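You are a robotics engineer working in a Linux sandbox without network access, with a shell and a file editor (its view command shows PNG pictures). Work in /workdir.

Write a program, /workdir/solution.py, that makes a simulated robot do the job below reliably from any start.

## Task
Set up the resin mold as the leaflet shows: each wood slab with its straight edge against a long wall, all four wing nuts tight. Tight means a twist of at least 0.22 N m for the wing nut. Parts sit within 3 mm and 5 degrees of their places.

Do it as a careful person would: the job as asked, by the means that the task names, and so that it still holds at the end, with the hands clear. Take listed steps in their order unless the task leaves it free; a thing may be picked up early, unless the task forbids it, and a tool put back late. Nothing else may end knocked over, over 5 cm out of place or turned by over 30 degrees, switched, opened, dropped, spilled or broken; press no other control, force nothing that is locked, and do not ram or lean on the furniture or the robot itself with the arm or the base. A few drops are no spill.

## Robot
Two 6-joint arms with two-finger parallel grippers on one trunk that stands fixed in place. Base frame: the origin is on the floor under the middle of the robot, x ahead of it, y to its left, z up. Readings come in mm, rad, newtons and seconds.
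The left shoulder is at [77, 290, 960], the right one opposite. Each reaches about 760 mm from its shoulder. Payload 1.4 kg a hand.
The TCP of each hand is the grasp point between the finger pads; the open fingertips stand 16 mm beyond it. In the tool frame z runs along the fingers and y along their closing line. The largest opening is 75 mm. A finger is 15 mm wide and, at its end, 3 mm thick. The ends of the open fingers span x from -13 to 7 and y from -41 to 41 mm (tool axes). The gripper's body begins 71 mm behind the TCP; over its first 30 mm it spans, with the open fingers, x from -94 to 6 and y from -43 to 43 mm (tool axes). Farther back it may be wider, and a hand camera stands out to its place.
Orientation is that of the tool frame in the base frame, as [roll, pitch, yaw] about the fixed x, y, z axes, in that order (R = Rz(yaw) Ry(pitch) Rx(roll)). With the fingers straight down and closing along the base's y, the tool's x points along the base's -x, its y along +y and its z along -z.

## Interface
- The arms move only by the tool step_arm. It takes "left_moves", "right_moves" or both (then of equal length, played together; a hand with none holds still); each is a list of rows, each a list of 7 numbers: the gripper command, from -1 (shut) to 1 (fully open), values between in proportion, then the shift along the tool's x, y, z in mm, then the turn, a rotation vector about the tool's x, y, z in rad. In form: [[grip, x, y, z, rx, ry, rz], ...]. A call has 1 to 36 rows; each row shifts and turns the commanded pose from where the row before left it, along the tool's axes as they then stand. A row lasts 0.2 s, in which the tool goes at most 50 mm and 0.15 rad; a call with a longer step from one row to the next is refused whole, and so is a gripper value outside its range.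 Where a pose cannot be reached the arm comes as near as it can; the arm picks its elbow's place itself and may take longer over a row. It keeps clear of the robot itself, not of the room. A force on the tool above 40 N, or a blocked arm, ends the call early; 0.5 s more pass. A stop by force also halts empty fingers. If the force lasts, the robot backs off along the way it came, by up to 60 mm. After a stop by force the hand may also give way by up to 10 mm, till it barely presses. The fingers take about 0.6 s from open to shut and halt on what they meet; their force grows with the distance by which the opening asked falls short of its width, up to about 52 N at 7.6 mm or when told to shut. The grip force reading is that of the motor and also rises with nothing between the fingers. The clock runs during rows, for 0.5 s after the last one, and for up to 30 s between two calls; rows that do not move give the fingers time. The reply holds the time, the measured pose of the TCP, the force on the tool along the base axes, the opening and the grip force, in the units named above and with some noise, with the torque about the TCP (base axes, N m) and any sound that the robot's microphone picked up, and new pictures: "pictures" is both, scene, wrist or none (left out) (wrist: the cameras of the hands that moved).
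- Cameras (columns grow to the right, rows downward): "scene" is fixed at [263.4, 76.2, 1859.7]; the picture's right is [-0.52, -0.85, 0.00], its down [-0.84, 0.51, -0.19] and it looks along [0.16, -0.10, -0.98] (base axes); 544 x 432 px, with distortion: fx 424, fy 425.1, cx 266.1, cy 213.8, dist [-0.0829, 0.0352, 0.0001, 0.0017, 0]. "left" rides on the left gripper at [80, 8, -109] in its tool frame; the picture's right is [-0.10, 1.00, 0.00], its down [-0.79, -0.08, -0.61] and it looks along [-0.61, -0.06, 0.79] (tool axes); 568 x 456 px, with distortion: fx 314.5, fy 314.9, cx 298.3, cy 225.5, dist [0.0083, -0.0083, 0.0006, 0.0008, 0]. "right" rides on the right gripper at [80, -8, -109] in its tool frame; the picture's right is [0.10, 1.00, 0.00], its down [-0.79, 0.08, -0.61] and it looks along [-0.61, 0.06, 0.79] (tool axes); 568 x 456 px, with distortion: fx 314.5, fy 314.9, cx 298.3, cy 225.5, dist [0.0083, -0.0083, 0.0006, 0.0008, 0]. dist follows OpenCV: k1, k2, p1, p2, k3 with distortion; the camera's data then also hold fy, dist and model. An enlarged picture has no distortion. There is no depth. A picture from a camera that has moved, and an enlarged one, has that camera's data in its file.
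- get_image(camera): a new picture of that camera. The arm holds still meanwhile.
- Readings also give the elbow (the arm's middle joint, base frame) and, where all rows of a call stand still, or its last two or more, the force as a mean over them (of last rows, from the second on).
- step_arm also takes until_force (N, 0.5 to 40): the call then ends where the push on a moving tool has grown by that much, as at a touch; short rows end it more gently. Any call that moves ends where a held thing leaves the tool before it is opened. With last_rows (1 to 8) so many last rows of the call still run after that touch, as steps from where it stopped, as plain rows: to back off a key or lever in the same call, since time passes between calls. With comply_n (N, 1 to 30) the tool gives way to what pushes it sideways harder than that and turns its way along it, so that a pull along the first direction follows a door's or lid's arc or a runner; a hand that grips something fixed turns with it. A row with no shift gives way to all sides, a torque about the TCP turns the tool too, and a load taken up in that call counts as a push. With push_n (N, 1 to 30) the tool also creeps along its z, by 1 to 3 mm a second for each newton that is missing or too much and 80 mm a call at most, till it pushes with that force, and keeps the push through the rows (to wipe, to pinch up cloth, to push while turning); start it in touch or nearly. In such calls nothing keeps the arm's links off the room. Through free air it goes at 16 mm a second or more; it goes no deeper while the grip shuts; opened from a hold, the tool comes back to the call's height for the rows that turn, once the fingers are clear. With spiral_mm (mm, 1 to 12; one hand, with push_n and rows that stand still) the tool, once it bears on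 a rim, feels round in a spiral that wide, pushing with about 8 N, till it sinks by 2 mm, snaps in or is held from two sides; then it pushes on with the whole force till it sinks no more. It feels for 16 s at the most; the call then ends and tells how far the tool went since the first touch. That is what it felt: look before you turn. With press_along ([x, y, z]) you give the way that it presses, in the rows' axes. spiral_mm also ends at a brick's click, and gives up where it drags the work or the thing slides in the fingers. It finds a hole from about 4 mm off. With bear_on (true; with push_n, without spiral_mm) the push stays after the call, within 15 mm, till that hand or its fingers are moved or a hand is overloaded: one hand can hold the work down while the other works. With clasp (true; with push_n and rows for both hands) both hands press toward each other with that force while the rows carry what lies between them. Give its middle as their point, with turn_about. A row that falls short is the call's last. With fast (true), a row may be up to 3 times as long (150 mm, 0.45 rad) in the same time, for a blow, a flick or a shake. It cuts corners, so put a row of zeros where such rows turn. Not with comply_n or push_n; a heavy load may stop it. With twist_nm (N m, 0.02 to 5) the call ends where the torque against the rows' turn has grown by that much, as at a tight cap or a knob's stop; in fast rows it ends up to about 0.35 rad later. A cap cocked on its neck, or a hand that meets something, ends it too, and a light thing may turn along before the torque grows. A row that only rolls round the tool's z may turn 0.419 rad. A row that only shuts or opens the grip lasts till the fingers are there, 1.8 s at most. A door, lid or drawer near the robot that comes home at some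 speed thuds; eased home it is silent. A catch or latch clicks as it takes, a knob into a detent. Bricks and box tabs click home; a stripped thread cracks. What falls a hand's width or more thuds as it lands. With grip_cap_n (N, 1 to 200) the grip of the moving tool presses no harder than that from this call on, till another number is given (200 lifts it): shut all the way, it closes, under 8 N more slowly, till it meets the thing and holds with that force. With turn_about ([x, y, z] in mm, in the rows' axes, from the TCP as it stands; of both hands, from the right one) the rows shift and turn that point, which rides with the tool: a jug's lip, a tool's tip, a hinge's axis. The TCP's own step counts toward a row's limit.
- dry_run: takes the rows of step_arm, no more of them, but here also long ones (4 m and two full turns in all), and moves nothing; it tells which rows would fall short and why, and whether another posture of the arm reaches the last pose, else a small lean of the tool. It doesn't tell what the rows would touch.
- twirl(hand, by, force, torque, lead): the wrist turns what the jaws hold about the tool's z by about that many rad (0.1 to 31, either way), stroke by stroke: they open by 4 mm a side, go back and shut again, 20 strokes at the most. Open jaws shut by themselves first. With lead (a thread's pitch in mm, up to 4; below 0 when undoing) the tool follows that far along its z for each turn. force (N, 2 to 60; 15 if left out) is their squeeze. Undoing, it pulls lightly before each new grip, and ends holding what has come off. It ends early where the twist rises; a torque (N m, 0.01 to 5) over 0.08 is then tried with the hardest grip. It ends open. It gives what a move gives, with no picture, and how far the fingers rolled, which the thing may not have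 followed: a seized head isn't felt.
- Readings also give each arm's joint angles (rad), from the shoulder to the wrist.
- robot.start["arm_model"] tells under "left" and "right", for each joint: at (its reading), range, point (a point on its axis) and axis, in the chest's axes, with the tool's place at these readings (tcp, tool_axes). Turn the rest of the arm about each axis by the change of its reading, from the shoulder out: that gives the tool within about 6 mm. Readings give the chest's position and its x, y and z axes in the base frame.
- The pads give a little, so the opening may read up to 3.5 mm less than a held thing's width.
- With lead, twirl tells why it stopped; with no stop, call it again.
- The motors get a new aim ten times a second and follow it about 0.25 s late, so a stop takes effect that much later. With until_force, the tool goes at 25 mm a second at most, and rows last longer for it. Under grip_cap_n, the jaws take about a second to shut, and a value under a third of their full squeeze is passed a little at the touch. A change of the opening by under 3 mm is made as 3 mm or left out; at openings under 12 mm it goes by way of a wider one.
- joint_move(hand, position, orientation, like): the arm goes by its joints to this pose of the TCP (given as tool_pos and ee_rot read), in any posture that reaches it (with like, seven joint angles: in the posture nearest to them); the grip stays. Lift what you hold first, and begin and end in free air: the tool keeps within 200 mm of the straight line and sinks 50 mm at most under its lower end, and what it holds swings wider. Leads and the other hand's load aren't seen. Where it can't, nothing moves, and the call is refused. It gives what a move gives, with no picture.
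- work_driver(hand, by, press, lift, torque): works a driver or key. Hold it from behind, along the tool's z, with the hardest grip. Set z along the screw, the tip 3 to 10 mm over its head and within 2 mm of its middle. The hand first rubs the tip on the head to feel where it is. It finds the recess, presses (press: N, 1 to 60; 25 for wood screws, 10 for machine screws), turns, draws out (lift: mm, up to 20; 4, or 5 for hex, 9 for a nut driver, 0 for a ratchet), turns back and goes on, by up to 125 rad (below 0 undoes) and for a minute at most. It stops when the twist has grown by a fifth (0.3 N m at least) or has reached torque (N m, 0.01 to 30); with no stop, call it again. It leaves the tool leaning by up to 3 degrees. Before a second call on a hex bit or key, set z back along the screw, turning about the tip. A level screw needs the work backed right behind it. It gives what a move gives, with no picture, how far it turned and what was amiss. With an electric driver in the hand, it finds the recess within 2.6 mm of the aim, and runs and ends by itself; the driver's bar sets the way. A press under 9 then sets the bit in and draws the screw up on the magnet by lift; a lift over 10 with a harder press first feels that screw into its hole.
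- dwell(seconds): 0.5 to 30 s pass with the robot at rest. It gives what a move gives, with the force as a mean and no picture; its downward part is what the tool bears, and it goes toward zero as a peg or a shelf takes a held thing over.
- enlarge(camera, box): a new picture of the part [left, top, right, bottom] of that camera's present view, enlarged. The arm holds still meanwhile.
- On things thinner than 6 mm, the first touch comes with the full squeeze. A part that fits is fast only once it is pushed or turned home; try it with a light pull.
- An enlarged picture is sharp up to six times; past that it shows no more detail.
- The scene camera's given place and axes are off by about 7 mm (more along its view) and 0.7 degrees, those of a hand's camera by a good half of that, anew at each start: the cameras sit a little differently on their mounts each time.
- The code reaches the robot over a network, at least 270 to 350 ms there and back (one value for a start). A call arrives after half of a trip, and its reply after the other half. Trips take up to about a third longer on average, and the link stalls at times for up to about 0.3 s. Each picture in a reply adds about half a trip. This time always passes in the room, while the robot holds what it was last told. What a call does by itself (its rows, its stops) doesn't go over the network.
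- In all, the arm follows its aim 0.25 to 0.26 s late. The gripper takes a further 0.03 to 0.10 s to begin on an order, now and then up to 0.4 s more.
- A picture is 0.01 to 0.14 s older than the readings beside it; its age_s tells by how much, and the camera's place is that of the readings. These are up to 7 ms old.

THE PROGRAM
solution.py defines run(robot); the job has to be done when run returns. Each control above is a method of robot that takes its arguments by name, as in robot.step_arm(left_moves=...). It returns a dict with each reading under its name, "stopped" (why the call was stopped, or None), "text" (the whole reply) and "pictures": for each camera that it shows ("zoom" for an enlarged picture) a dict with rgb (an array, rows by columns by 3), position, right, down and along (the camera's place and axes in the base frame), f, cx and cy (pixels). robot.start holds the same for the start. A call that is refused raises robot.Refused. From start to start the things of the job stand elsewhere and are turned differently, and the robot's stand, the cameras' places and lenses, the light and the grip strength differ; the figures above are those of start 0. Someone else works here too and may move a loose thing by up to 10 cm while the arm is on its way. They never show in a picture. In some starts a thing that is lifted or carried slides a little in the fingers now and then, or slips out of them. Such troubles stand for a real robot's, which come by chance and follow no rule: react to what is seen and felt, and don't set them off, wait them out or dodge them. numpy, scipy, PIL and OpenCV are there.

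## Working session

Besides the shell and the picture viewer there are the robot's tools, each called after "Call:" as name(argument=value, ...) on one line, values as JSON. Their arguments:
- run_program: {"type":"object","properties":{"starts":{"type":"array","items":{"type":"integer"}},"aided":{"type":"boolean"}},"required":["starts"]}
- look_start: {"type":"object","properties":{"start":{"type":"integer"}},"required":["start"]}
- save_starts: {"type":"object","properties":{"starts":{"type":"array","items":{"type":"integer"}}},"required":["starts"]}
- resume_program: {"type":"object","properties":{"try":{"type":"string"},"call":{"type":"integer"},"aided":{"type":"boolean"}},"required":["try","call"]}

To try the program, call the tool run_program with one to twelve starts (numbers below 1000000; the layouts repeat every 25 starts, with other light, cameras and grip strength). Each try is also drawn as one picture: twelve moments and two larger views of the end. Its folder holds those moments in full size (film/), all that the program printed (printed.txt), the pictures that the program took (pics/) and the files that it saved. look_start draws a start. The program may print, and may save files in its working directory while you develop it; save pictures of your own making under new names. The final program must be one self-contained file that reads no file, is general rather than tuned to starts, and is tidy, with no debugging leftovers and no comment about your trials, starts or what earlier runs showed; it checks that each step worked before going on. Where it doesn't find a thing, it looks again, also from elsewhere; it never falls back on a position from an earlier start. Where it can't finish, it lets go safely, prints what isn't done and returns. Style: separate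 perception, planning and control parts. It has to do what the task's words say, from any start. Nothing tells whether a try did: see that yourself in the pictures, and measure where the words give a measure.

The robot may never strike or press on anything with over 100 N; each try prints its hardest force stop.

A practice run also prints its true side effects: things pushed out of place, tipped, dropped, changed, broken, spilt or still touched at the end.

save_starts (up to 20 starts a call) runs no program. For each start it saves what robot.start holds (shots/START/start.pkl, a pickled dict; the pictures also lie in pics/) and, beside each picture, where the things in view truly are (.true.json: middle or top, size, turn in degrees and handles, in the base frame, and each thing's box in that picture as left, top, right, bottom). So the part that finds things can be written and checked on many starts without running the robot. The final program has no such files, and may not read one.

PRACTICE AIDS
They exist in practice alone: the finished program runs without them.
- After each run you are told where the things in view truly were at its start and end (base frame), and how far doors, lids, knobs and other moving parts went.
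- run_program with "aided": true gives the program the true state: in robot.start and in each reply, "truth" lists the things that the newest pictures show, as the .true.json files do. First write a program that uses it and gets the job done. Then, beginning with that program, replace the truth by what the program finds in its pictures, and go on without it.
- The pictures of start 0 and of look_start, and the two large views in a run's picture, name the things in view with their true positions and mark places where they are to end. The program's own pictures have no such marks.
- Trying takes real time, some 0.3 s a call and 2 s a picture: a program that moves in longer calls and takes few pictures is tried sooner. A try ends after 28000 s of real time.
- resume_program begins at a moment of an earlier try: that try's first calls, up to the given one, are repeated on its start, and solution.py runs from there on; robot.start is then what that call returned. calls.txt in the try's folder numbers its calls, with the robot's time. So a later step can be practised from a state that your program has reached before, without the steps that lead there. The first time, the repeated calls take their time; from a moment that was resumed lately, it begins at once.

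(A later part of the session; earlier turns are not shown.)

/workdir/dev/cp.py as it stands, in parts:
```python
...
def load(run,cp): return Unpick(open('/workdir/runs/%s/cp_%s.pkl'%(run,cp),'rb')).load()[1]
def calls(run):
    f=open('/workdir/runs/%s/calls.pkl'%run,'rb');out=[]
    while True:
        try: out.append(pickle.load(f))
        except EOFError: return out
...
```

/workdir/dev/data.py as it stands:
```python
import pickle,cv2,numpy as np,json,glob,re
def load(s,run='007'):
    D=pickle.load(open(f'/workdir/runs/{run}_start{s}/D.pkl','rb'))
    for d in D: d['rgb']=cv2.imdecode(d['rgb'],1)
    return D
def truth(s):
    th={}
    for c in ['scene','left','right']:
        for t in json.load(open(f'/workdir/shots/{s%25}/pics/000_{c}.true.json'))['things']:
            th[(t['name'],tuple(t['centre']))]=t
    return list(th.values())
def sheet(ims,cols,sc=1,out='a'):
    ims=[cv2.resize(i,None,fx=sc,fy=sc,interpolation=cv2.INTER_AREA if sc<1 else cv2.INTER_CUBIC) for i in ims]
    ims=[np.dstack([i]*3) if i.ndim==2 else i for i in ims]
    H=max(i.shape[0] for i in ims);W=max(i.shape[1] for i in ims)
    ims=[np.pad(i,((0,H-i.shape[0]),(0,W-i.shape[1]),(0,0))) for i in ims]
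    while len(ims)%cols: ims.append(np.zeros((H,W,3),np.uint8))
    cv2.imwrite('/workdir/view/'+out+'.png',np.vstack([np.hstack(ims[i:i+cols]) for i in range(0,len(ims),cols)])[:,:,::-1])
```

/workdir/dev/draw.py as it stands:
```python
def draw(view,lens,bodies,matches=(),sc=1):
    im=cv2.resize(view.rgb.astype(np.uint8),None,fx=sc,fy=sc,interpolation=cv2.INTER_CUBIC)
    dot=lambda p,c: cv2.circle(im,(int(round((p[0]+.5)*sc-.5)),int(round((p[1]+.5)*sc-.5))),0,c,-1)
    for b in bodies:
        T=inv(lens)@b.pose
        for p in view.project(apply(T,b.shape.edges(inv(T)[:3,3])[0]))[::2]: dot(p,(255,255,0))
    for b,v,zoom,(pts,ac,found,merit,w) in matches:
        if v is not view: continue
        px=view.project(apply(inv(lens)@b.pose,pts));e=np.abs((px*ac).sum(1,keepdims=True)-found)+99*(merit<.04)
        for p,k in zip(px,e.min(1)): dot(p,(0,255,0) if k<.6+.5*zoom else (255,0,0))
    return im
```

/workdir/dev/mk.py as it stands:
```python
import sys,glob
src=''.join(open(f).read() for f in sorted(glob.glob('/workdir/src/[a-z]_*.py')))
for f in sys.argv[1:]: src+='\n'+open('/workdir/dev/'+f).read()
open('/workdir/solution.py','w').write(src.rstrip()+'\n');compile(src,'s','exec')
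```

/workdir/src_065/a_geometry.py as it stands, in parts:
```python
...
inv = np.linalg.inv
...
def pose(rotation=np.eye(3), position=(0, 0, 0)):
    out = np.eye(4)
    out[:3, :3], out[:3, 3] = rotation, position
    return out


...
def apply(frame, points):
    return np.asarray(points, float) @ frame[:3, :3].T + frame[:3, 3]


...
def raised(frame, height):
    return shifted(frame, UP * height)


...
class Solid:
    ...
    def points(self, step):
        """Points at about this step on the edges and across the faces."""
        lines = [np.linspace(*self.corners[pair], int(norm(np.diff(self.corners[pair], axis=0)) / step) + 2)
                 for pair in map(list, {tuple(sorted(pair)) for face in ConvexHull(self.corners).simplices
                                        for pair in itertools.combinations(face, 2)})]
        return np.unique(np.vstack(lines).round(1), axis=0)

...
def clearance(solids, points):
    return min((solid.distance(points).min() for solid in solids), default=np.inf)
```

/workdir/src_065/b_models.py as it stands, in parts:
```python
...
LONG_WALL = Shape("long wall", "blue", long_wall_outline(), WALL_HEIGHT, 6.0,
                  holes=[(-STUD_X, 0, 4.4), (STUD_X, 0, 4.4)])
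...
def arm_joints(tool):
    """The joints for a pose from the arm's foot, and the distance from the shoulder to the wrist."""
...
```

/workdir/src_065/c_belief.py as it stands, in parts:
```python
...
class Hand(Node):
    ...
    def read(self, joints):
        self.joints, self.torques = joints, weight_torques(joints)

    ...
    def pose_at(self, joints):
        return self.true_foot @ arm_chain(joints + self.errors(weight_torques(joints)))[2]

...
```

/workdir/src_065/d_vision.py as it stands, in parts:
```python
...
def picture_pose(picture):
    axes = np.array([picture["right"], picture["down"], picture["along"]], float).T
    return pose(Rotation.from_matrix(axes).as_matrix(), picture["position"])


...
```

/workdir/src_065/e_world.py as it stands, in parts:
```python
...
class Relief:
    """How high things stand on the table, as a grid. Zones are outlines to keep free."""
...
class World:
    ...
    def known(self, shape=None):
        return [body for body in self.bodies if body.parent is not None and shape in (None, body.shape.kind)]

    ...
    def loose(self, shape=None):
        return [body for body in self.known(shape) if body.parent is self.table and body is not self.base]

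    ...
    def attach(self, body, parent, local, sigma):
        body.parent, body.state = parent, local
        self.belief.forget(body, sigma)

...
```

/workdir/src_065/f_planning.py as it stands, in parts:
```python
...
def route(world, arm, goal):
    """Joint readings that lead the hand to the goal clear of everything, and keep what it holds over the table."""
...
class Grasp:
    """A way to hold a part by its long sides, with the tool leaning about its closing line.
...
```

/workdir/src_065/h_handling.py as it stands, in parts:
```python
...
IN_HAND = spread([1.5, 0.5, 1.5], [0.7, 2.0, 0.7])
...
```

```bash
cd /workdir && cat src/b_models.py; ls runs | grep -E "start(15|40|65|115|140|165)$"; cat dev/t57.py
```

```text
# ======================================================================================
# Models of the parts
# ======================================================================================
STUD_X, STUD_Y, STUD_RADIUS, STUD_TOP = 60.0, 81.0, 4.0, 65.0
STUDS = [(sx * STUD_X, sy * STUD_Y) for sy in (-1, 1) for sx in (-1, 1)]
PLATE_TOP, WALL_HEIGHT = 15.0, 26.0
NOTCH_X, NOTCH_WIDTH, NOTCH_DEPTH = 116.0, 13.2, 5.0
FEET, FOOT_RADIUS, FOOT_HEIGHT = (-52.5, 52.5), 7.5, 8.0  # under a clamp bar
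BARK = 2.2  # by how much a slab's underside is wider than its top
# An edge bounds the top face, bounds the part's hue, has its darker side inside, or none of these.
FACE_EDGE, HUE_EDGE, DARK_EDGE, ANY_EDGE = range(4)


class Shape:
    """A part as the cameras see it: a top face with holes, over a solid body.

    Its x runs along its length and its z up from its underside; fingertips grip it down to the tip height.
    A part on its side or back has a shape of its own: kind is then its usual shape, righted the one that a
    quarter turn toward that gives, and upright the pose of the righted shape in this one's axes.
    """
    slack = 0.6  # pixels by which an edge may show off its place
    lookalike = 0.11  # by how much it must fit better than the usual shape does, to be believed

    def __init__(self, name, colour, outline, height, tip_height, holes=(), footprint=None, period=2 * np.pi,
                 righted=None, upright=np.eye(4)):
        self.name, self.colour, self.height, self.tip_height, self.period = name, colour, height, tip_height, period
        self.kind, self.righted, self.upright = righted.kind if righted else self, righted, upright
        self.outline, self.holes = np.asarray(outline, float), holes
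        self.footprint = self.outline if footprint is None else footprint
        self.length, self.width = np.ptp(self.footprint, axis=0)
        self.extras = self.make_extras()
        self.solids = [Solid(prism(self.footprint, 0, height))] + self.extras
        self.top = max(solid.corners[:, 2].max() for solid in self.solids)
        self.rim, self.outward = self.make_rim()
        self.face = self.make_face()
        self.sole = at_height(along_line([*self.footprint, self.footprint[0]], 6.0)[0], 0)
        self.underside = np.vstack([self.sole, self.sole * 0.4])

    def make_extras(self):
        """The solids that stand out of the body."""
        return []

    def make_rim(self):
        points, directions = along_line([*self.outline, self.outline[0]], 1.5)
        normals = directions[:, ::-1] * [1, -1]
        ring = circle(0, 0, 1, 28)
        for x, y, radius in self.holes:
            points, normals = np.vstack([points, ring * radius + [x, y]]), np.vstack([normals, -ring])
        return at_height(points, self.height), at_height(normals, 0)

    def make_face(self):
        step = max(1.2, np.sqrt(self.length * self.width / 250))
        xs, ys = (np.arange(-size / 2 + step / 2, size / 2, step) for size in (self.length, self.width))
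        contour = self.outline.astype(np.float32)
        inside = [(x, y) for x in xs for y in ys
                  if cv2.pointPolygonTest(contour, (x, y), True) > 1.0
                  and all(np.hypot(x - hx, y - hy) > r + 1.0 for hx, hy, r in self.holes)]
        return at_height(inside, self.height)

    def sides(self, x):
        """Where the two long sides are that pads at this x meet."""
        points = along_line([*self.footprint, self.footprint[0]], 1.0)[0]
        ys = points[np.abs(points[:, 0] - x) < 7, 1]
        return ys.min(), ys.max()

    def edges(self, eye):
        """Points on the edges that show from the eye, with their directions, outward ways and kinds."""
        shown = np.ones(len(self.rim), bool)
        for solid in self.extras:
            shown &= ~solid.hides(eye, self.rim, 0.7)
        return self.rim[shown], np.cross(UP, self.outward[shown]), self.outward[shown], np.full(shown.sum(), FACE_EDGE)


def joined(*edge_sets):
    return tuple(np.concatenate(column) for column in zip(*edge_sets))


def placed(edges, frame):
    points, directions, outward, kinds = edges
    return apply(frame, points), directions @ frame[:3, :3].T, outward @ frame[:3, :3].T, kinds


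def unhidden(edges, eye, solids):
    shown = ~np.any([solid.hides(eye, edges[0], -0.3) for solid in solids], axis=0)
    return [column[shown] for column in edges]


def ring_edges(x, radius, kind):
    """A circle in the plane of the underside."""
    outward = at_height(circle(0, 0, 1, round(6 * radius)), 0)
    return radius * outward + [x, 0, 0], np.cross(UP, outward), outward, np.full(len(outward), kind)


def post_sides(x, y, radius, heights, eye, kind):
    """The two edges of an upright cylinder, seen from the eye."""
    ray = np.array([x, y]) - eye[:2]
    across = np.array([-ray[1], ray[0], 0]) / norm(ray)
    heights = heights if norm(ray) > 5 * radius else heights[:0]
    outward = np.repeat([across, -across], len(heights), axis=0)
    points = np.c_[np.tile([x, y], (len(outward), 1)), np.tile(heights, 2)] + radius * outward
    return points, np.tile(UP, (len(points), 1)), outward, np.full(len(points), kind)


class BaseShape(Shape):
    def make_extras(self):
        return [Solid(prism(circle(x, y, STUD_RADIUS), PLATE_TOP, STUD_TOP)) for x, y in STUDS]

    def edges(self, eye):
        heights = np.arange(PLATE_TOP + 4, STUD_TOP - 2.5, 1.5)
        return joined(super().edges(eye), *(post_sides(x, y, 3.85, heights, eye, DARK_EDGE) for x, y in STUDS))


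class BevelledShape(Shape):
    """A block whose top edges are bevelled."""
    BEVEL, slack = 1.0, 1.3

    def edges(self, eye):
        shoulder = self.rim + self.BEVEL * (self.outward - UP)
        distance = norm(eye - shoulder, axis=1, keepdims=True)
        side, bevel = (((eye - shoulder) / distance * way).sum(axis=1, keepdims=True)
                       for way in (self.outward, self.outward + UP))
        blurred = side * self.height < 0.003 * distance  # so narrow a side shows as one edge
        foot = shoulder * np.where(blurred, [1, 1, 0.5], [1, 1, 0])
        outer = np.where(side > 0, foot, np.where(bevel > 0, shoulder, self.rim))
        return joined((outer, np.cross(UP, self.outward), self.outward, np.full(len(outer), HUE_EDGE)),
                      [column[side[:, 0] > 0.15] for column in super().edges(eye)])


class NutShape(Shape):
    HUB_RADIUS, WING_THICKNESS = 9.0, 3.3
    WING = np.array([(9, 2.1), (13, 3.3), (18.9, 10.4), (18.9, 16.8), (15.2, 19.1), (10.5, 16.5), (6.7, 10.2)])

    def make_extras(self):
        half = self.WING_THICKNESS / 2
        return [Solid([(side * x, y, z) for x, z in self.WING for y in (-half, half)]) for side in (-1, 1)]

    def edges(self, eye):
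        sets = [post_sides(0, 0, self.HUB_RADIUS, np.arange(1.5, 9, 1.0), eye, ANY_EDGE)]
        profile, directions = along_line(np.insert(self.WING, 1, 0, axis=1), 1.0)
        facets = directions[:, ::-1] * [1, 0, -1]
        for side, face in itertools.product((-1, 1), (-1, 1)):
            mirror = np.array([side, 1, 1])
            points = profile * mirror + [0, face * self.WING_THICKNESS / 2, 0]
            shown = (face * (eye - points)[:, 1] > 0) | (((eye - points) * facets * mirror).sum(axis=1) > 0)
            sets.append((points[shown], directions[shown] * mirror, facets[shown] * mirror,
                         np.full(shown.sum(), ANY_EDGE)))
        return joined(super().edges(eye), unhidden(joined(*sets), eye, self.solids))


class LyingNutShape(Shape):
    """A nut on its side, its top toward x: rolled about its axis, which dips."""

    def __init__(self, roll, dip):
        self.roll, self.dip = roll, dip
        upright = pose(rot_y(np.pi / 2 + dip) @ rot_z(np.pi / 2 + roll)) @ flat(0, 0, -10)
        lowest = min(apply(upright, solid.corners)[:, 2].min() for solid in NUT.solids)
        super().__init__(NUT.name, NUT.colour, rectangle(19.7, 36), 3.0, 1.1, righted=NUT,
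                         upright=raised(upright, -lowest))

    def make_extras(self):
        return [Solid(apply(self.upright, solid.corners)) for solid in self.kind.solids]

    def edges(self, eye):
        eye = apply(inv(self.upright), eye)
        underside = placed(joined(*(ring_edges(0, radius, ANY_EDGE) for radius in (4.35, 8.4))), flat(0, 0, -0.6))
        edges = joined(self.kind.edges(eye), underside)
        points, directions, outward, kinds = unhidden(edges, eye, self.kind.solids)
        return placed((points, directions, outward, np.full_like(kinds, ANY_EDGE)), self.upright)


class LyingBarShape(Shape):
    """A bar that lies on its side, its feet level."""

    def make_extras(self):
        feet = [prism(circle(x, 0, FOOT_RADIUS), 0, FOOT_HEIGHT) for x in FEET]
        return [Solid(apply(self.upright, foot)) for foot in feet]

    def edges(self, eye):
        below, sets = apply(inv(self.upright), eye), []
        for x in FEET:
            points, directions, outward, kinds = ring_edges(x, FOOT_RADIUS - 0.4, DARK_EDGE)
            outermost = (((below - points) * outward).sum(axis=1) > 0) != (below[2] < 0)
            sets.append([column[outermost] for column in (points, directions, outward - UP, kinds)])
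            sets.append(post_sides(x, 0, FOOT_RADIUS, np.arange(0.5, FOOT_HEIGHT, 1), below, DARK_EDGE))
        return joined(super().edges(eye), unhidden(placed(joined(*sets), self.upright), eye, self.solids[:1]))


class UpturnedBarShape(Shape):
    """A bar that lies with its feet up."""

    lookalike = -0.12

    def make_extras(self):
        return [Solid(prism(circle(x, 0, FOOT_RADIUS), self.height, self.height + FOOT_HEIGHT)) for x in FEET]

    def edges(self, eye):
        sets = [super().edges(eye)]
        for x in FEET:
            points, directions, outward, kinds = ring_edges(x, FOOT_RADIUS - 0.2, DARK_EDGE)
            far = ((eye - points) * outward).sum(axis=1) < 0
            sets.append((points + np.outer(self.height + FOOT_HEIGHT * far, UP), directions, outward, kinds))
        return joined(*sets)


class EdgewiseSlabShape(Shape):
    """A slab that stands on its straight edge, its top toward y."""

    def __init__(self, slab):
        upright = pose(rot_x(-np.pi / 2) @ rot_z(np.pi), (0, -slab.height / 2, slab.width / 2))
        super().__init__(slab.name, "bark", rectangle(slab.length, slab.height), slab.width, 12.0,
                         righted=slab, upright=upright)

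    def make_rim(self):
        points, outward = super().make_rim()
        xs, _, heights = apply(self.upright, at_height(self.kind.footprint[2:], 0)).T
        points[:, 2] = np.interp(points[:, 0], xs, heights) - BARK * (points[:, 1] / self.width + 0.5)
        return points, outward

    def edges(self, eye):
        directions = np.roll(self.rim, -1, axis=0) - self.rim
        near = ((eye - self.rim) * self.outward).sum(axis=1, keepdims=True) > 0
        points = np.where(near, self.rim * [1, 1, 0], self.rim)
        directions = np.where(near, np.cross(UP, self.outward), directions / norm(directions, axis=1, keepdims=True))
        return points, directions, self.outward, np.full(len(points), ANY_EDGE)


class UpturnedSlabShape(Shape):
    """A slab that lies with its top down."""

    lookalike = 0.02

    def __init__(self, edgewise):
        slab = edgewise.kind
        super().__init__(outline=slab.footprint[::-1] * [-1, 1], tip_height=slab.tip_height,
                         **rolled(edgewise, slab.height, slab.width / 2))


def rolled(shape, width, middle=WALL_HEIGHT / 2):
    """The arguments for a long shape of this width that is rolled onto its side, with y = 0 at this height of it."""
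    return dict(name=shape.name, colour=shape.kind.colour, height=width, righted=shape,
                upright=pose(rot_x(-np.pi / 2), (0, -middle, width / 2)))


def long_wall_outline():
    near, far, inner = NOTCH_X - NOTCH_WIDTH / 2, NOTCH_X + NOTCH_WIDTH / 2, 10.8 - NOTCH_DEPTH
    half = [(131.8, 10.8), (far, 10.8), (far, inner), (near, inner), (near, 10.8)]
    return [(-131.8, -10.8), (131.8, -10.8)] + half + [(-x, y) for x, y in half[::-1]]


def slab_shape(name, widths):
    """A slab from its widths at even steps; the straight edge is on its -y side."""
    xs, edge = np.linspace(108.2, -108.2, len(widths)), -(max(widths) + BARK) / 2
    wavy = np.c_[xs, edge + np.array(widths[::-1])]
    straight = [(-108.2, edge), (108.2, edge)]
    return Shape(name + " slab", name, np.vstack([straight, wavy]), 18.0, 3.5,
                 footprint=np.vstack([straight, wavy + [0, BARK]]))


BASE = BaseShape("mold base", "white", rectangle(279.3, 199.3), PLATE_TOP - 0.3, None, period=np.pi)
LONG_WALL = Shape("long wall", "blue", long_wall_outline(), WALL_HEIGHT, 6.0,
                  holes=[(-STUD_X, 0, 4.4), (STUD_X, 0, 4.4)])
SHORT_WALL = BevelledShape("short wall", "blue", rectangle(147, 10), WALL_HEIGHT, 7.0, footprint=rectangle(149, 12),
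                           period=np.pi)
WALNUT = slab_shape("walnut", [32.1, 30.9, 30.7, 31.8, 32.7, 33.4, 33.6, 34.1, 34.7, 36.6, 39.8, 43.0,
                               45.4, 46.2, 45.3, 43.3, 41.2, 39.8, 39.0, 38.3, 37.0, 35.4])
MAPLE = slab_shape("maple", [33.0, 36.4, 40.3, 43.0, 44.3, 44.4, 43.5, 42.7, 42.3, 42.2, 41.9, 40.8,
                             38.3, 34.8, 31.6, 29.8, 29.3, 30.4, 32.4, 34.2, 35.3, 35.8])
BAR = Shape("clamp bar", "metal", rectangle(189.7, 23.6), 17.5, 6.0,
            holes=[(-STUD_Y, 0, 4.65), (STUD_Y, 0, 4.65)], period=np.pi)
NUT = NutShape("wing nut", "metal", circle(0, 0, 8.4, 32), 10.2, 2.5, holes=[(0, 0, 4.35)],
               footprint=circle(0, 0, NutShape.HUB_RADIUS, 16), period=np.pi)
BAR_ON_SIDE = LyingBarShape(outline=rectangle(189.7, 9.6), tip_height=8.0, **rolled(BAR, 23.8))
LYING = {LONG_WALL: [Shape(outline=rectangle(263.6, 25.6), tip_height=6.0, period=np.pi, **rolled(LONG_WALL, 21.8))],
         SHORT_WALL: [BevelledShape(outline=rectangle(147, 24), footprint=rectangle(149, 26), tip_height=2.5,
                                    period=np.pi, **rolled(SHORT_WALL, 12.0))],
         BAR: [BAR_ON_SIDE, UpturnedBarShape(outline=BAR.outline, holes=BAR.holes, tip_height=2.0, period=np.pi,
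                                             **rolled(BAR_ON_SIDE, 9.6, BAR_ON_SIDE.height / 2))],
         NUT: [LyingNutShape(rad(roll), rad(dip)) for roll, dip in ((22, 0), (-22, 0), (0, 38))],
         **{shape.kind: [shape, UpturnedSlabShape(shape)] for shape in map(EdgewiseSlabShape, (WALNUT, MAPLE))}}
LEAFLET_WIDTH, LEAFLET_HEIGHT, LEAFLET_DEPTH, LEAFLET_SLOPE = 420.0, 265.0, 200.0, 0.53
KIT = {BASE: 1, LONG_WALL: 2, SHORT_WALL: 2, MAPLE: 1, WALNUT: 1, BAR: 2, NUT: 4}

# Where the leaflet puts each part, in the base's axes: x to the robot's right, y away from it.
INNER_FACE, SLAB_TOP = STUD_Y - LONG_WALL.width / 2, PLATE_TOP + WALNUT.height
BAR_TOP = SLAB_TOP + BAR.height
NEAR_WALL, FAR_WALL = flat(0, -STUD_Y, PLATE_TOP), flat(0, STUD_Y, PLATE_TOP, np.pi)
SHORT_WALL_PLACES = [flat(side * NOTCH_X, 0, PLATE_TOP, np.pi / 2) for side in (-1, 1)]
SLAB_PLACES = {WALNUT: flat(0, WALNUT.width / 2 - INNER_FACE, PLATE_TOP),
               MAPLE: flat(0, INNER_FACE - MAPLE.width / 2, PLATE_TOP, np.pi)}
BAR_PLACES = [flat(side * STUD_X, 0, SLAB_TOP, np.pi / 2) for side in (-1, 1)]
NUT_PLACES = [flat(x, y, BAR_TOP) for x, y in STUDS]


# ======================================================================================
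# Models of the hand and the arm
# ======================================================================================
SIDE = {"left": 1, "right": -1}
FULL_OPENING, FINGERTIP = 75.0, 16.0
DOWN = np.diag([-1.0, 1.0, -1.0])
UPPER_ARM, FOREARM, WRIST = 264.0, np.array([-60.0, 0.0, 245.0]), 74.0
TOOL = np.array([44.0, 0.0, 166.3])  # from the wrist's centre to the TCP, in the tool's axes
# The joints: azimuth, shoulder, elbow, wrist pitch, wrist tilt, roll.
JOINT_LIMITS = np.array([[-2.5, -1.5, 0.3, -1.536, -1.53, -2.06], [2.5, 2.06, 3.05, 1.536, 1.53, 2.06]])


class FingerShape:
    """The outline of a fingertip, in the tool's axes with the pad at y = 0."""
    colour = "black"
    solids, face, slack = [], None, 0.6

    def __init__(self, side):
        self.name, mirror = "finger", [1, side, 1]
        lines = [([(4, 0, 16), (-6, 0, 16), (-9.5, 0, 12)], (0, -1, 0)),
                 ([(6, 0.7, 15.9), (6, 2.0, 15.9)], (1, 0, 1)),
                 ([(6, 2.7, 14.8), (6, 6.3, -4)], (0, 1, 0))]
        self.sets = []
        for corners, outward in lines:
            points, directions = along_line(np.array(corners) * mirror, 0.7)
            self.sets.append((points, directions, np.tile(np.array(outward) * mirror, (len(points), 1)),
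                              np.full(len(points), DARK_EDGE)))

    def edges(self, _eye):
        return joined(*self.sets)


@functools.cache
def hand_solids(opening):
    """The fingers, the gripper's body and the camera, in the tool's axes."""
    sections = [box((-7, 6), (0, 3), [FINGERTIP]), box((-30, 7), (0, 8), [-9]), box((-58, 8), (0, 19), [-33]),
                box((-100, 9), (0, 28), (-46, -64))]
    solids = [Solid(np.vstack(pair) * [1, side, 1] + [0, side * opening / 2, 0])
              for side in (-1, 1) for pair in zip(sections, sections[1:])]
    return solids + [Solid(box((-94, 9), (-43, 43), (-64, -80))), Solid(box((-76, -12), (-32, 32), (-80, -200)))]


@functools.cache
def hand_points(opening):
    """Points all over the hand and its camera, in the tool's axes."""
    camera = Solid(box((-10, 10), (-30, 30), (-22, 0)) @ rot_y(-rad(37.6)).T + [80, 0, -109])
    return np.vstack([solid.points(8.0) for solid in [*hand_solids(opening), camera]])


def arm_chain(joints):
    """A point on each joint's axis, the axes and the tool's pose, from the arm's foot."""
    azimuth, shoulder, elbow, pitch, tilt, roll = joints
    swing = rot_z(azimuth)
    upper, fore, hand = (swing @ rot_y(angle) for angle in np.cumsum([shoulder, elbow, pitch]))
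    points = np.cumsum([np.zeros(3), swing[:, 0] * 20, upper[:, 2] * UPPER_ARM, fore @ FOREARM, hand[:, 2] * WRIST,
                        np.zeros(3)], axis=0)
    wrist = hand @ rot_y(-np.pi)
    rotation = wrist @ rot_x(tilt) @ rot_z(roll) @ DOWN
    axes = np.array([UP, swing[:, 1], swing[:, 1], swing[:, 1], wrist[:, 0], -rotation[:, 2]])
    return points, axes, pose(rotation, points[-1] + rotation @ TOOL)


def arm_joints(tool):
    """The joints for a pose from the arm's foot, and the distance from the shoulder to the wrist."""
    centre = tool[:3, 3] - tool[:3, :3] @ TOOL
    azimuth = np.arctan2(centre[1], centre[0])
    hand = rot_z(-azimuth) @ tool[:3, :3] @ DOWN
    pitch = np.arctan2(hand[0, 2], hand[2, 2]) + np.pi
    out, up = np.hypot(*centre[:2]) - 20 - WRIST * np.sin(pitch), centre[2] - WRIST * np.cos(pitch)
    stretch, fore = np.hypot(out, up), norm(FOREARM)
    bend = np.arccos(np.clip((stretch ** 2 - UPPER_ARM ** 2 - fore ** 2) / (2 * UPPER_ARM * fore), -1, 1))
    shoulder = np.arctan2(out, up) - np.arctan2(fore * np.sin(bend), UPPER_ARM + fore * np.cos(bend))
    elbow = bend + np.arctan2(-FOREARM[0], FOREARM[2])
    tilt, roll = np.arcsin(np.clip(-hand[1, 2], -1, 1)), np.arctan2(hand[1, 0], hand[1, 1])
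    return np.array([azimuth, shoulder, elbow, pitch - shoulder - elbow, tilt, roll]), stretch


def bent(joints, least):
    """The joints with the elbow bent by at least so much; a straight arm is not under control."""
    return joints + max(0, least - joints[2]) * np.array([0, -0.49, 1, -0.51, 0, 0])


def weight_torques(joints):
    """About what the arm's own weight puts on each joint, in N m."""
    points, axes, tool = arm_chain(joints)
    masses = [(points[1:3].mean(axis=0), 1.0, 1), (points[2:4].mean(axis=0), 0.8, 2), (points[4], 0.4, 3),
              (apply(tool, (-44, 0, -100)), 0.7, 5)]
    torques = np.zeros(6)
    for centre, kilograms, last_joint in masses:
        arms = centre - points[:last_joint + 1]
        torques[:last_joint + 1] += 9.81e-3 * kilograms * (
            arms[:, 0] * axes[:last_joint + 1, 1] - arms[:, 1] * axes[:last_joint + 1, 0])
    return torques


031_start65
040_start115
047_start140
054_start165
exec(open('/workdir/dev/cp.py').read())
# exposure of carried parts to the table's edge, from recorded commands
rows_all=[]
for run in sys.argv[1:]:
    try: W=load(run,'01').world
    except Exception as e: print(run,e);continue
    C=calls(run);last=C[0][2];step=0
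    steps=[(int(l.split()[0]),int(l.split()[2])) for l in open('/workdir/runs/%s/log.txt'%run) if ' STEP ' in l]
    for n,(name,k,d) in enumerate(C):
        if name=='step_arm':
            for a in ('left','right'):
                R=k.get(a+'_moves')
                if R and R[0][0]==-1 and 2<last[a+'_grip_width']<60:
                    T=pose(Rotation.from_euler('xyz',last[a+'_ee_rot']).as_matrix(),last[a+'_tool_pos']);P=[T[:3,3]]
                    for r in R: T=T@pose(Rotation.from_rotvec(r[4:]).as_matrix(),r[1:4]);P.append(T[:3,3])
                    P=np.array(P);L=norm(np.diff(P,axis=0),axis=1)
                    if norm(P[-1,:2]-P[0,:2])>25 and P[:,2].max()>W.level+60:
                        m=W.on_table(P);st=max(s for c,s in steps if c<n)
                        rows_all.append((run,n,st,m[0],m[-1],m.min(),L.sum(),L[m[1:]<20].sum(),L[m[1:]<50].sum(),P[:,2].max()-W.level))
        if 'left_tool_pos' in d: last=d
A=np.array([r[2:] for r in rows_all])
for st in sorted(set(A[:,0])):
    B=A[A[:,0]==st];print(int(st),len(B),'len %.0f'%B[:,4].sum(),'<20: %.2f <50: %.2f'%(B[:,5].sum()/B[:,4].sum(),B[:,6].sum()/B[:,4].sum()),'detours',(B[:,3]<np.minimum(np.minimum(B[:,1],B[:,2]),60)-10).sum(),'end margins',np.percentile(B[:,2],[0,25,50]),'height',np.percentile(B[:,7],[25,50,90]))
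print(A[:,5].sum()/A[:,4].sum(),A[:,6].sum()/A[:,4].sum())
for r in rows_all:
    if r[5]<min(r[3],r[4],40)-15: print(r[:3],np.array(r[3:]))
```

```bash
cd /workdir && cat dev/core.py | head -30; cat > dev/t60.py <<'E'
exec(open('/workdir/dev/cp.py').read())
import json
J=load('054_start165','01');W=J.world;arm=J.arms[0]
def readpose(n):
    d=json.load(open('/workdir/runs/065_start190/pics/%s_left.json'%n))
    cam=picture_pose({k:np.array(v) for k,v in d.items() if k in('position','right','down','along')})
    return cam@inv(M)
st=calls('054_start165')[0][2]
T0=pose(Rotation.from_euler('xyz',st['left_ee_rot']).as_matrix(),st['left_tool_pos'])
M=inv(T0)@picture_pose(st['pictures']['left'])
def setpose(n):
    arm.joints=arm_joints(inv(arm.hand.foot)@readpose(n))[0];arm.hand.read(arm.joints);return arm.pose
for n in ('051','060','068','077','078','081','084','088'): print(n,setpose(n)[:3,3].round(),arm.joints.round(2),W.level)
print(W.base.pose[:3,3])
wall=W.loose(LONG_WALL)[1]
goal=setpose('084')
T=setpose('077');g=Grasp(LONG_WALL,0,0,0)
print([ (b.shape.name,b.pose[:3,3].round()) for b in W.known()])
W.attach(wall,arm.hand,inv(g.tool),IN_HAND);arm.load=wall;arm.order=0;arm.opening=21
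rel=Relief(W);print(wall.pose.round(2),rel.clearance(apply(T,arm.points()),12))
way=route(W,arm,raised(goal,0))
for a,b in zip([arm.joints,*way],way):
    for j in np.linspace(a,b,12):
        t=arm.hand.pose_at(j);print(t[:3,3].round(),j.round(2),round(rel.clearance(apply(t,arm.points()),12)))
    print()
E
python dev/t60.py
```

```text
import sys,glob,time
for f in sorted(glob.glob('/workdir/src/[a-z]_*.py')): exec(compile(open(f).read(),f,'exec'))
np.set_printoptions(precision=2,suppress=True,linewidth=200)
sys.path.insert(0,'/workdir/dev')
from data import *
exec(open('/workdir/dev/draw.py').read())
def true_poses(s):
    out=[];T=truth(s)
    if not any(t['name']=='mold base' for t in T):
        T.append(dict(name='mold base',centre=[570,{3:100,15:50}.get(s%25,0),0],yaw=-90))
    for t in T:
        sh,off={'mold base':(BASE,0),'long mold wall':(LONG_WALL,0),'short mold wall':(SHORT_WALL,90),'walnut slab':(WALNUT,0),'maple slab':(MAPLE,0),'clamp bar':(BAR,90),'wing nut':(NUT,0)}.get(t['name'],(None,0))
        if sh: out.append((sh,flat(*t['centre'][:2],0,rad(t['yaw']+off))))
    return outTraceback (most recent call last):
  File "/workdir/dev/t60.py", line 3, in <module>
    J=load('054_start165','01');W=J.world;arm=J.arms[0]
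  File "<string>", line 6, in load
FileNotFoundError: [Errno 2] No such file or directory: '/workdir/runs/054_start165/cp_01.pkl'
```

```bash
cd /workdir && ls -d runs/*/cp_01.pkl | sed 's/.*runs.//;s/.cp_01.pkl//' | tr '\n' ' '
```

```text
014_start2 014_start6 015_start2 015_start6 017_start10 017_start2 017_start3 017_start8 023_start26 023_start33 023_start37 023_start38 023_start39 023_start41 023_start44 023_start46 031_start37 031_start38 031_start41 031_start50 031_start52 031_start55 031_start65 031_start71 033_start100 033_start101 033_start102 033_start104 033_start105 033_start106 033_start107 033_start108 033_start109 033_start110 033_start111 040_start112 040_start113 040_start114 040_start115 040_start116 040_start117 040_start118 040_start119 040_start120 040_start121 040_start122 040_start123 041_start124 041_start125 041_start126 041_start127 041_start128 041_start129 041_start130 041_start131 041_start132 041_start133 041_start134 041_start135 047_start136 047_start137 047_start138 047_start139 047_start140 047_start141 047_start142 047_start143 047_start144 047_start145 047_start146 047_start147 049_start159 059_start174 060_start174 061_start136 061_start138 061_start143 061_start145 062_start141 062_start145 063_start179 064_start117 064_start128 064_start134 064_start179 
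```

```bash
cd /workdir && sed -i 's/054_start165/047_start140/g' dev/t60.py && python dev/t60.py
```

```text
051 [544.  95. 828.] [-0.2  1.2  0.6  1.4 -0.2  1.6] 740.0604100904153
060 [538.  97. 779.] [-0.2  1.2  0.8  1.2 -0.3  1.6] 740.0604100904153
068 [524.  76. 817.] [-0.3  1.2  0.7  1.3 -0.2  1.7] 740.0604100904153
077 [532.  76. 807.] [-0.3  1.2  0.7  1.3 -0.2  1.7] 740.0604100904153
078 [449. 288. 831.] [ 0.1  0.9  1.2  1.2 -0.1  0.3] 740.0604100904153
081 [449. 288. 831.] [ 0.1  0.9  1.2  1.2 -0.1  0.3] 740.0604100904153
084 [445. 275. 825.] [-0.   0.9  1.2  1.2 -0.   0. ] 740.0604100904153
088 [456. 282. 838.] [-0.   0.9  1.2  1.2 -0.1  0. ] 740.0604100904153
[570.2  48.7 740.1]
[('mold base', array([570.,  49., 740.])), ('long wall', array([557., 244., 740.])), ('long wall', array([552., 306., 740.])), ('short wall', array([380., 129., 740.])), ('short wall', array([371., -89., 740.])), ('maple slab', array([ 550., -252.,  740.])), ('walnut slab', array([ 561., -169.,  740.])), ('clamp bar', array([668., 493., 740.])), ('clamp bar', array([529., 380., 740.])), ('wing nut', array([ 543., -334.,  740.])), ('wing nut', array([ 402., -332.,  740.])), ('wing nut', array([ 379., -411.,  740.])), ('wing nut', array([ 563., -441.,  740.]))]
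[[  0.2  -1.    0.  531.2]
 [  1.    0.2   0.2  72.1]
 [ -0.2  -0.    1.  785.3]
 [  0.    0.    0.    1. ]] 7.273316918441878
[532.  76. 807.] [-0.3  1.2  0.7  1.3 -0.2  1.7] 7
[530.  77. 818.] [-0.3  1.2  0.7  1.3 -0.2  1.7] 6
[528.  78. 828.] [-0.3  1.1  0.7  1.3 -0.2  1.7] 16
[525.  79. 839.] [-0.3  1.1  0.7  1.3 -0.2  1.7] 26
[523.  81. 849.] [-0.3  1.1  0.7  1.3 -0.2  1.7] 37
[520.  82. 860.] [-0.3  1.1  0.7  1.4 -0.2  1.7] 47
[517.  83. 870.] [-0.3  1.1  0.8  1.4 -0.2  1.7] 57
[514.  85. 880.] [-0.3  1.   0.8  1.4 -0.2  1.7] 49
[511.  86. 890.] [-0.3  1.   0.8  1.4 -0.2  1.7] 58
[507.  88. 900.] [-0.3  1.   0.8  1.4 -0.2  1.7] 68
[503.  90. 910.] [-0.3  1.   0.8  1.5 -0.2  1.7] 78
[499.  91. 920.] [-0.3  0.9  0.8  1.5 -0.2  1.7] 87

[499.  91. 920.] [-0.3  0.9  0.8  1.5 -0.2  1.7] 87
[496. 105. 911.] [-0.2  0.9  0.8  1.4 -0.2  1.5] 80
[492. 120. 901.] [-0.2  0.9  0.9  1.4 -0.2  1.4] 73
[487. 136. 892.] [-0.2  0.9  0.9  1.4 -0.2  1.2] 65
[482. 152. 882.] [-0.2  0.9  0.9  1.4 -0.1  1.1] 81
[477. 169. 873.] [-0.2  0.9  1.   1.4 -0.1  0.9] 74
[472. 186. 864.] [-0.1  0.9  1.   1.3 -0.1  0.8] 67
[467. 203. 856.] [-0.1  0.9  1.1  1.3 -0.1  0.6] 59
[461. 221. 848.] [-0.1  0.9  1.1  1.3 -0.1  0.5] 51
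[456. 239. 840.] [-0.1  0.9  1.1  1.2 -0.1  0.3] 43
[451. 257. 832.] [-0.1  0.9  1.2  1.2 -0.   0.2] 35
[446. 275. 825.] [-0.   0.9  1.2  1.2 -0.   0. ] 26
```

```bash
cd /workdir && cat dev/x17.py && cat dev/dbg.py && python dev/mk.py dbg.py x17.py && wc -l solution.py
```

```text
def run(robot):
    J=Job(Recorder(robot));steps=list(J.steps())
    for i in range(5):
        J.done=i;checkpoint(J,'%02d'%i);log('STEP',i)
        if not J.persist(steps[i][1]): print('failed',i,J.trouble);break
import pickle,time,traceback,io,os
np.set_printoptions(precision=1,suppress=True,linewidth=200)
LOGF=open('log.txt','w');REC=None
def log(*a):
    print('%3d'%(REC.n if REC else 0),*['%.1f'%x if isinstance(x,float) else x for x in a],file=LOGF,flush=True)
class Recorder:
    """keeps all replies so that the program can be replayed offline"""
    def __init__(s,robot,n=0):
        global REC
        REC=s;s.r=robot;s.start=robot.start;s.Refused=robot.Refused;s.f=open('calls.pkl','wb');s.n=n;s.keep('start',{},robot.start)
    def keep(s,name,k,reply):
        d=dict(reply);d['pictures']={c:{**p,'rgb':cv2.imencode('.png',p['rgb'])[1]} for c,p in reply.get('pictures',{}).items()}
        pickle.dump((name,k,d),s.f);s.f.flush()
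    def __getattr__(s,name):
        def f(**k):
            r=getattr(s.r,name)(**k);s.n+=1;s.keep(name,k,r)
            t=r.get('text','')
            for line in t.split('\n'):
                if any(w in line.lower() for w in ('sound','thud','click','short','slip','stopp')): log('   text:',line[:200])
            return r
        return f
def deg6(t): return np.asarray(t)*[1,1,1,57.3,57.3,57.3]
def log_look(H,arm,sight):
    W=H.world
    log('   look',arm.name[0],'%.0f %.2f'%W.agreement(),' '.join('%s %.0f %.2f'%(b.shape.name[:3],b.seen,b.support) for b in W.bodies if b.seen and b.support<.7))
    os.makedirs('ov',exist_ok=True);ims=[]
    for v in sight.views:
        im=cv2.resize(v.rgb.astype(np.uint8),None,fx=2,fy=2,interpolation=cv2.INTER_CUBIC)
        for b in W.known():
            T=inv(arm.camera.pose)@b.pose;P=apply(T,b.shape.edges(inv(T)[:3,3])[0]);P=P[P[:,2]>20]
            for p in v.project(P)[::2]: cv2.circle(im,(int(round(p[0]*2+.5)),int(round(p[1]*2+.5))),1,(255,0,0) if b is arm.load else (255,255,0),-1)
        ims.append(cv2.resize(im,(1136,912)))
    cv2.imwrite('ov/%03d.jpg'%REC.n,np.hstack(ims)[:,:,::-1],[1,80])
class Pick(pickle.Pickler):
    def persistent_id(s,o):
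        if isinstance(o,Recorder): return 'REC'
        if isinstance(o,type) and globals().get(o.__name__) is o: return o.__name__
        if isinstance(o,Shape):
            k=[k for k,v in globals().items() if v is o.kind][0]
            return k if o is o.kind else 'LYING[%s][%d]'%(k,LYING[o.kind].index(o))
class Unpick(pickle.Unpickler):
    def persistent_load(s,k): return eval(k,globals())
def checkpoint(H,name):
    Pick(open('cp_%s.pkl'%name,'wb')).dump((REC.n,H));log('checkpoint',name)
def restore(robot,path):
    R=Recorder(robot);n,H=Unpick(open(path,'rb')).load();R.n=n;H.rig.reply={**robot.start};upgrade(H,path);return H
def upgrade(H,path):
    if not hasattr(H.rig.scene_camera,'hue'):
        P=pickle.load(open(os.path.dirname(path)+'/calls.pkl','rb'))[2]['pictures']
        for name,c in [('scene',H.rig.scene_camera)]+[(a.name,a.camera) for a in H.arms]:
            c.__class__=Camera;c.hue=Camera(None,None,{**P[name],'rgb':cv2.imdecode(P[name]['rgb'],1)}).hue
class TapeThenLive:
    """recorded replies up to a call, then the live robot"""
    def __init__(s,robot,run,first,last):
        s.r=robot;s.Refused=robot.Refused;s.i=first;s.last=last;s.c={};f=open('/workdir/runs/%s/calls.pkl'%run,'rb')
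        for i in range(last+1):
            x=pickle.load(f)
            if i>=first: s.c[i]=x
        s.start=s.decode(s.c[first][2])
    def decode(s,d): return {**d,'pictures':{c:{**p,'rgb':cv2.imdecode(p['rgb'],1)} for c,p in d.get('pictures',{}).items()}}
    def __getattr__(s,name):
        def f(**k):
            s.i+=1
            if s.i>s.last: return getattr(s.r,name)(**k)
            assert s.c[s.i][0]==name;return s.decode(s.c[s.i][2])
        return f
def restore_to(robot,run,cp,call):
    p='/workdir/runs/%s/cp_%s.pkl'%(run,cp);n=Unpick(open(p,'rb')).load()[0]
    return restore(TapeThenLive(robot,run,n,call),p)
2891 solution.py
```

Call:
run_program(starts=[190], aided=false)

```text
start 190: the program ran to its end; ended at 383 s after 137 calls; force stops 0; side effects: none; picture: runs/066_start190/film.png
truly, at the start (base frame, mm): long mold wall middle [555.0, 245.0, 753.0], turned -1.0 degrees; short mold wall middle [379.0, 129.0, 753.0], turned 151.0 degrees; walnut slab middle [562.0, -168.0, 749.0], turned -2.0 degrees; clamp bar middle [526.0, 381.0, 749.0], turned 83.0 degrees; long mold wall middle [550.0, 308.0, 753.0], turned 0.0 degrees; short mold wall middle [371.0, -89.0, 753.0], turned -164.0 degrees; maple slab middle [552.0, -251.0, 749.0], turned 1.0 degrees; clamp bar middle [664.0, 495.0, 749.0], turned -102.0 degrees; wing nut middle [381.0, -411.0, 750.0], turned -91.0 degrees; wing nut middle [404.0, -331.0, 750.0], turned -75.0 degrees; wing nut middle [545.0, -332.0, 750.0], turned 171.0 degrees; wing nut middle [565.0, -439.0, 750.0], turned -55.0 degrees; mold base middle [570.0, 50.0, 772.0], turned -90.0 degrees
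truly, at the end (base frame, mm): long mold wall middle [503.0, 48.0, 768.0], turned 91.0 degrees; short mold wall middle [420.0, 162.0, 768.0], turned 91.0 degrees; walnut slab middle [562.0, -168.0, 749.0], turned -2.0 degrees; clamp bar middle [526.0, 381.0, 749.0], turned 83.0 degrees; long mold wall middle [340.0, 44.0, 768.0], turned -89.0 degrees; short mold wall middle [423.0, -71.0, 768.0], turned 91.0 degrees; maple slab middle [552.0, -251.0, 749.0], turned 1.0 degrees; clamp bar middle [664.0, 495.0, 749.0], turned -102.0 degrees; wing nut middle [545.0, -332.0, 750.0], turned 171.0 degrees; wing nut middle [565.0, -439.0, 750.0], turned -55.0 degrees; mold base middle [422.0, 47.0, 772.0], turned -89.0 degrees; mold leaflet middle [809.0, 62.0, 873.0], turned -91.0 degrees
```

```bash
cd /workdir && cp dev/final_065.py solution.py; grep -v "look\|work\|line" runs/066_start190/log.txt | head -60
```

```text
  0 checkpoint 00
  0 STEP 0
  8       try mold base True [562.  56.   0.   0.   0.  90.] [570.6  55.5   0.    0.    0.   90. ] 477 1.00 1.00
  8       try mold base True [800. 140.   0.   0.   0.  90.] [801.9 134.9  -0.    0.   -0.   90.2] 459 0.53 1.00
  8       try mold base True [800. -72.   0.   0.   0.  90.] [802.6 -71.2  -0.    0.    0.   89.6] 596 0.40 1.00
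  8    found mold base True 1.00 [570.6  55.5   0.    0.    0.   90. ] False
  8       try long wall True [552. 314.   0.   0.   0.   0.] [552.8 313.3   0.    0.    0.   -0.3] 204 1.00 1.00
  8       try long wall True [552. 314.   0.   0.   0. 180.] [552.8 313.3   0.    0.   -0.  179.7] 204 0.93 1.00
  8       try long wall True [556. 250.   0.   0.   0.   0.] [557.4 250.3   0.   -0.    0.   -0.8] 225 1.00 1.00
  8       try long wall True [556. 250.   0.   0.   0. 180.] [557.3 250.3   0.    0.    0.  179.2] 225 0.91 1.00
  8       try long wall True [ 388. -132.    0.    0.    0.  105.] [ 389.  -133.6    0.    -0.     0.   106.4] 311 0.38 1.00
  8       try long wall True [ 388. -132.    0.    0.    0.  -75.] [ 389.  -133.6    0.    -0.    -0.   -73.3] 311 0.39 1.00
  8       try long wall True [396. 168.   0.   0.   0.  63.] [394.4 166.9   0.   -0.   -0.   62.6] 115 0.34 1.00
  8       try long wall True [ 396.  168.    0.   -0.   -0. -117.] [ 394.5  167.9   -0.     0.    -0.  -117.9] 108 0.29 1.00
  8    found long wall True 1.00 [557.4 250.3   0.   -0.    0.   -0.8] False
  8    found long wall True 1.00 [552.8 313.3   0.    0.    0.   -0.3] False
  8       try short wall True [374. -82.   0.   0.   0. 105.] [373.6 -83.4  -0.   -0.   -0.  106.4] 136 1.00 1.00
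  8       try short wall True [382. 134.   0.   0.   0.  60.] [381.8 134.3  -0.   -0.   -0.   61.4] 30 1.00 1.00
  8       try short wall True [ 402. -192.    0.    0.    0.  102.] [ 404.7 -190.7   -0.    -0.    -0.   101.7] 178 0.28 1.00
  8       try short wall True [ 412. -174.    0.    0.    0.  117.] [ 411.5 -173.6   -0.     0.     0.   115.1] 178 0.31 1.00
  8    found short wall True 1.00 [373.6 -83.4  -0.   -0.   -0.  106.4] False
  8       try maple slab True [ 554. -246.    0.    0.    0.    0.] [ 554.4 -244.     0.    -0.     0.     1. ] 277 1.00 1.00
  8       try maple slab True [ 554. -246.    0.    0.    0.  180.] [ 554.8 -248.     0.    -0.    -0.  -178.4] 279 0.55 1.00
  8       try maple slab True [ 718. -248.    0.    0.    0.    0.] [ 718.4 -250.1    0.     0.    -0.     0.7] 254 0.18 1.00
  8       try maple slab True [ 718. -248.    0.    0.    0.  180.] [ 718.1 -248.5    0.    -0.    -0.  -179. ] 264 0.10 1.00
  8       try maple slab True [ 436. -294.    0.    0.    0.   48.] [ 436.  -295.7    0.     0.    -0.    48.2] 219 0.21 1.00
  8       try maple slab True [ 436. -294.    0.   -0.   -0. -132.] [ 435.2 -294.7   -0.    -0.    -0.  -130.6] 217 0.22 1.00
  8    found maple slab True 1.00 [ 554.4 -244.     0.    -0.     0.     1. ] False
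  8       try walnut slab True [ 564. -162.    0.    0.    0.    0.] [ 565.3 -162.    -0.     0.     0.    -1.4] 279 0.69 1.00
  8       try walnut slab True [ 564. -162.    0.    0.    0.  180.] [ 564.9 -165.1   -0.    -0.     0.  -177.8] 281 0.53 1.00
  8       try walnut slab True [ 690. -212.    0.    0.    0.  135.] [ 688.2 -213.5    0.    -0.    -0.   134.3] 257 0.17 1.00
  8       try walnut slab True [ 690. -212.    0.    0.    0.  -45.] [ 688.2 -215.2    0.     0.     0.   -45.8] 256 0.15 1.00
  8       try walnut slab True [ 644. -240.    0.    0.    0.   87.] [ 644.4 -242.1    0.     0.    -0.    86.8] 245 0.23 1.00
  8       try walnut slab True [ 644. -240.    0.   -0.   -0.  -93.] [ 643.5 -239.4   -0.    -0.    -0.   -91.6] 229 0.23 1.00
  8       try clamp bar True [530. 386.   0.   0.   0. 174.] [528.9 385.9   0.   -0.   -0.  173.1] 158 1.00 1.00
  8       try clamp bar True [666. 502.   0.   0.   0. 168.] [666.9 501.5  -0.    0.   -0.  168.5] 156 1.00 1.00
  8       try clamp bar True [526. 534.   0.   0.   0. 165.] [525.  533.9  -0.   -0.   -0.  165.7] 165 0.26 1.00
  8       try clamp bar True [674. 366.   0.   0.   0. 171.] [675.  365.5   0.    0.   -0.  170.6] 168 0.22 1.00
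  8    found clamp bar True 1.00 [528.9 385.9   0.   -0.   -0.  173.1] False
  8    found clamp bar True 1.00 [666.9 501.5  -0.    0.   -0.  168.5] False
  8       try wing nut True [ 408. -326.    0.    0.    0.    0.] [ 408.1 -326.2    0.     0.    -0.   104.4] 53 0.98 1.00
  8       try wing nut True [ 548. -327.    0.    0.    0.    0.] [ 548.2 -326.8    0.    -0.    -0.    -8.4] 56 0.97 1.00
  8       try wing nut True [ 385. -406.    0.    0.    0.    0.] [ 385.  -406.6    0.     0.    -0.    88.1] 53 0.92 1.00
  8       try wing nut True [ 569. -433.    0.    0.    0.    0.] [ 568.9 -433.1    0.     0.     0.   125.4] 51 0.92 1.00
  8       try wing nut True [ 336. -201.    0.    0.    0.    0.] [ 336.4 -201.1    0.    -0.    -0.    92.4] 54 0.73 1.00
  8       try wing nut True [ 335. -186.    0.    0.    0.    0.] [ 335.6 -186.1   -0.     0.     0.    89.7] 54 0.58 1.00
  8       try wing nut True [ 338. -404.    0.    0.    0.    0.] [ 336.9 -404.5   -0.    -0.    -0.    96.4] 53 0.52 1.00
  8       try wing nut True [ 337. -296.    0.    0.    0.    0.] [ 337.3 -296.     0.    -0.    -0.    90.9] 53 0.64 1.00
  8    found wing nut True 0.98 [ 408.1 -326.2    0.     0.    -0.   104.4] False
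  8    found wing nut True 0.97 [ 548.2 -326.8    0.    -0.    -0.    -8.4] False
  8    found wing nut True 0.92 [ 385.  -406.6    0.     0.    -0.    88.1] False
  8    found wing nut True 0.92 [ 568.9 -433.1    0.     0.     0.   125.4] False
  8 survey lost ['short wall', 'walnut slab']
  9       try walnut slab True [ 564. -162.    0.    0.    0.  177.] [ 566.1 -170.4   -0.     0.    -0.   179.3] 48 0.61 1.00
  9       try walnut slab True [ 564. -162.    0.    0.    0.   -3.] [ 566.2 -160.8   -0.    -0.     0.    -1.2] 47 0.98 1.00
  9       try walnut slab True [ 584. -112.    0.    0.    0.  138.] [ 583.9 -112.4    0.    -0.     0.   138.5] 44 0.15 1.00
  9       try walnut slab True [ 584. -112.    0.    0.    0.  -42.] [ 584.3 -112.5    0.    -0.    -0.   -42. ] 48 0.15 1.00
  9       try walnut slab True [ 436. -206.    0.    0.    0.   30.] [ 433.8 -205.4    0.    -0.    -0.    29.9] 120 0.17 1.00
  9       try walnut slab True [ 436. -206.    0.   -0.   -0. -150.] [ 433.8 -206.    -0.     0.    -0.  -151.1] 127 0.17 1.00
 10       try short wall True [404. 164.   0.   0.   0.  60.] [403.5 163.8  -0.    0.    0.   61.3] 197 0.73 1.00
```

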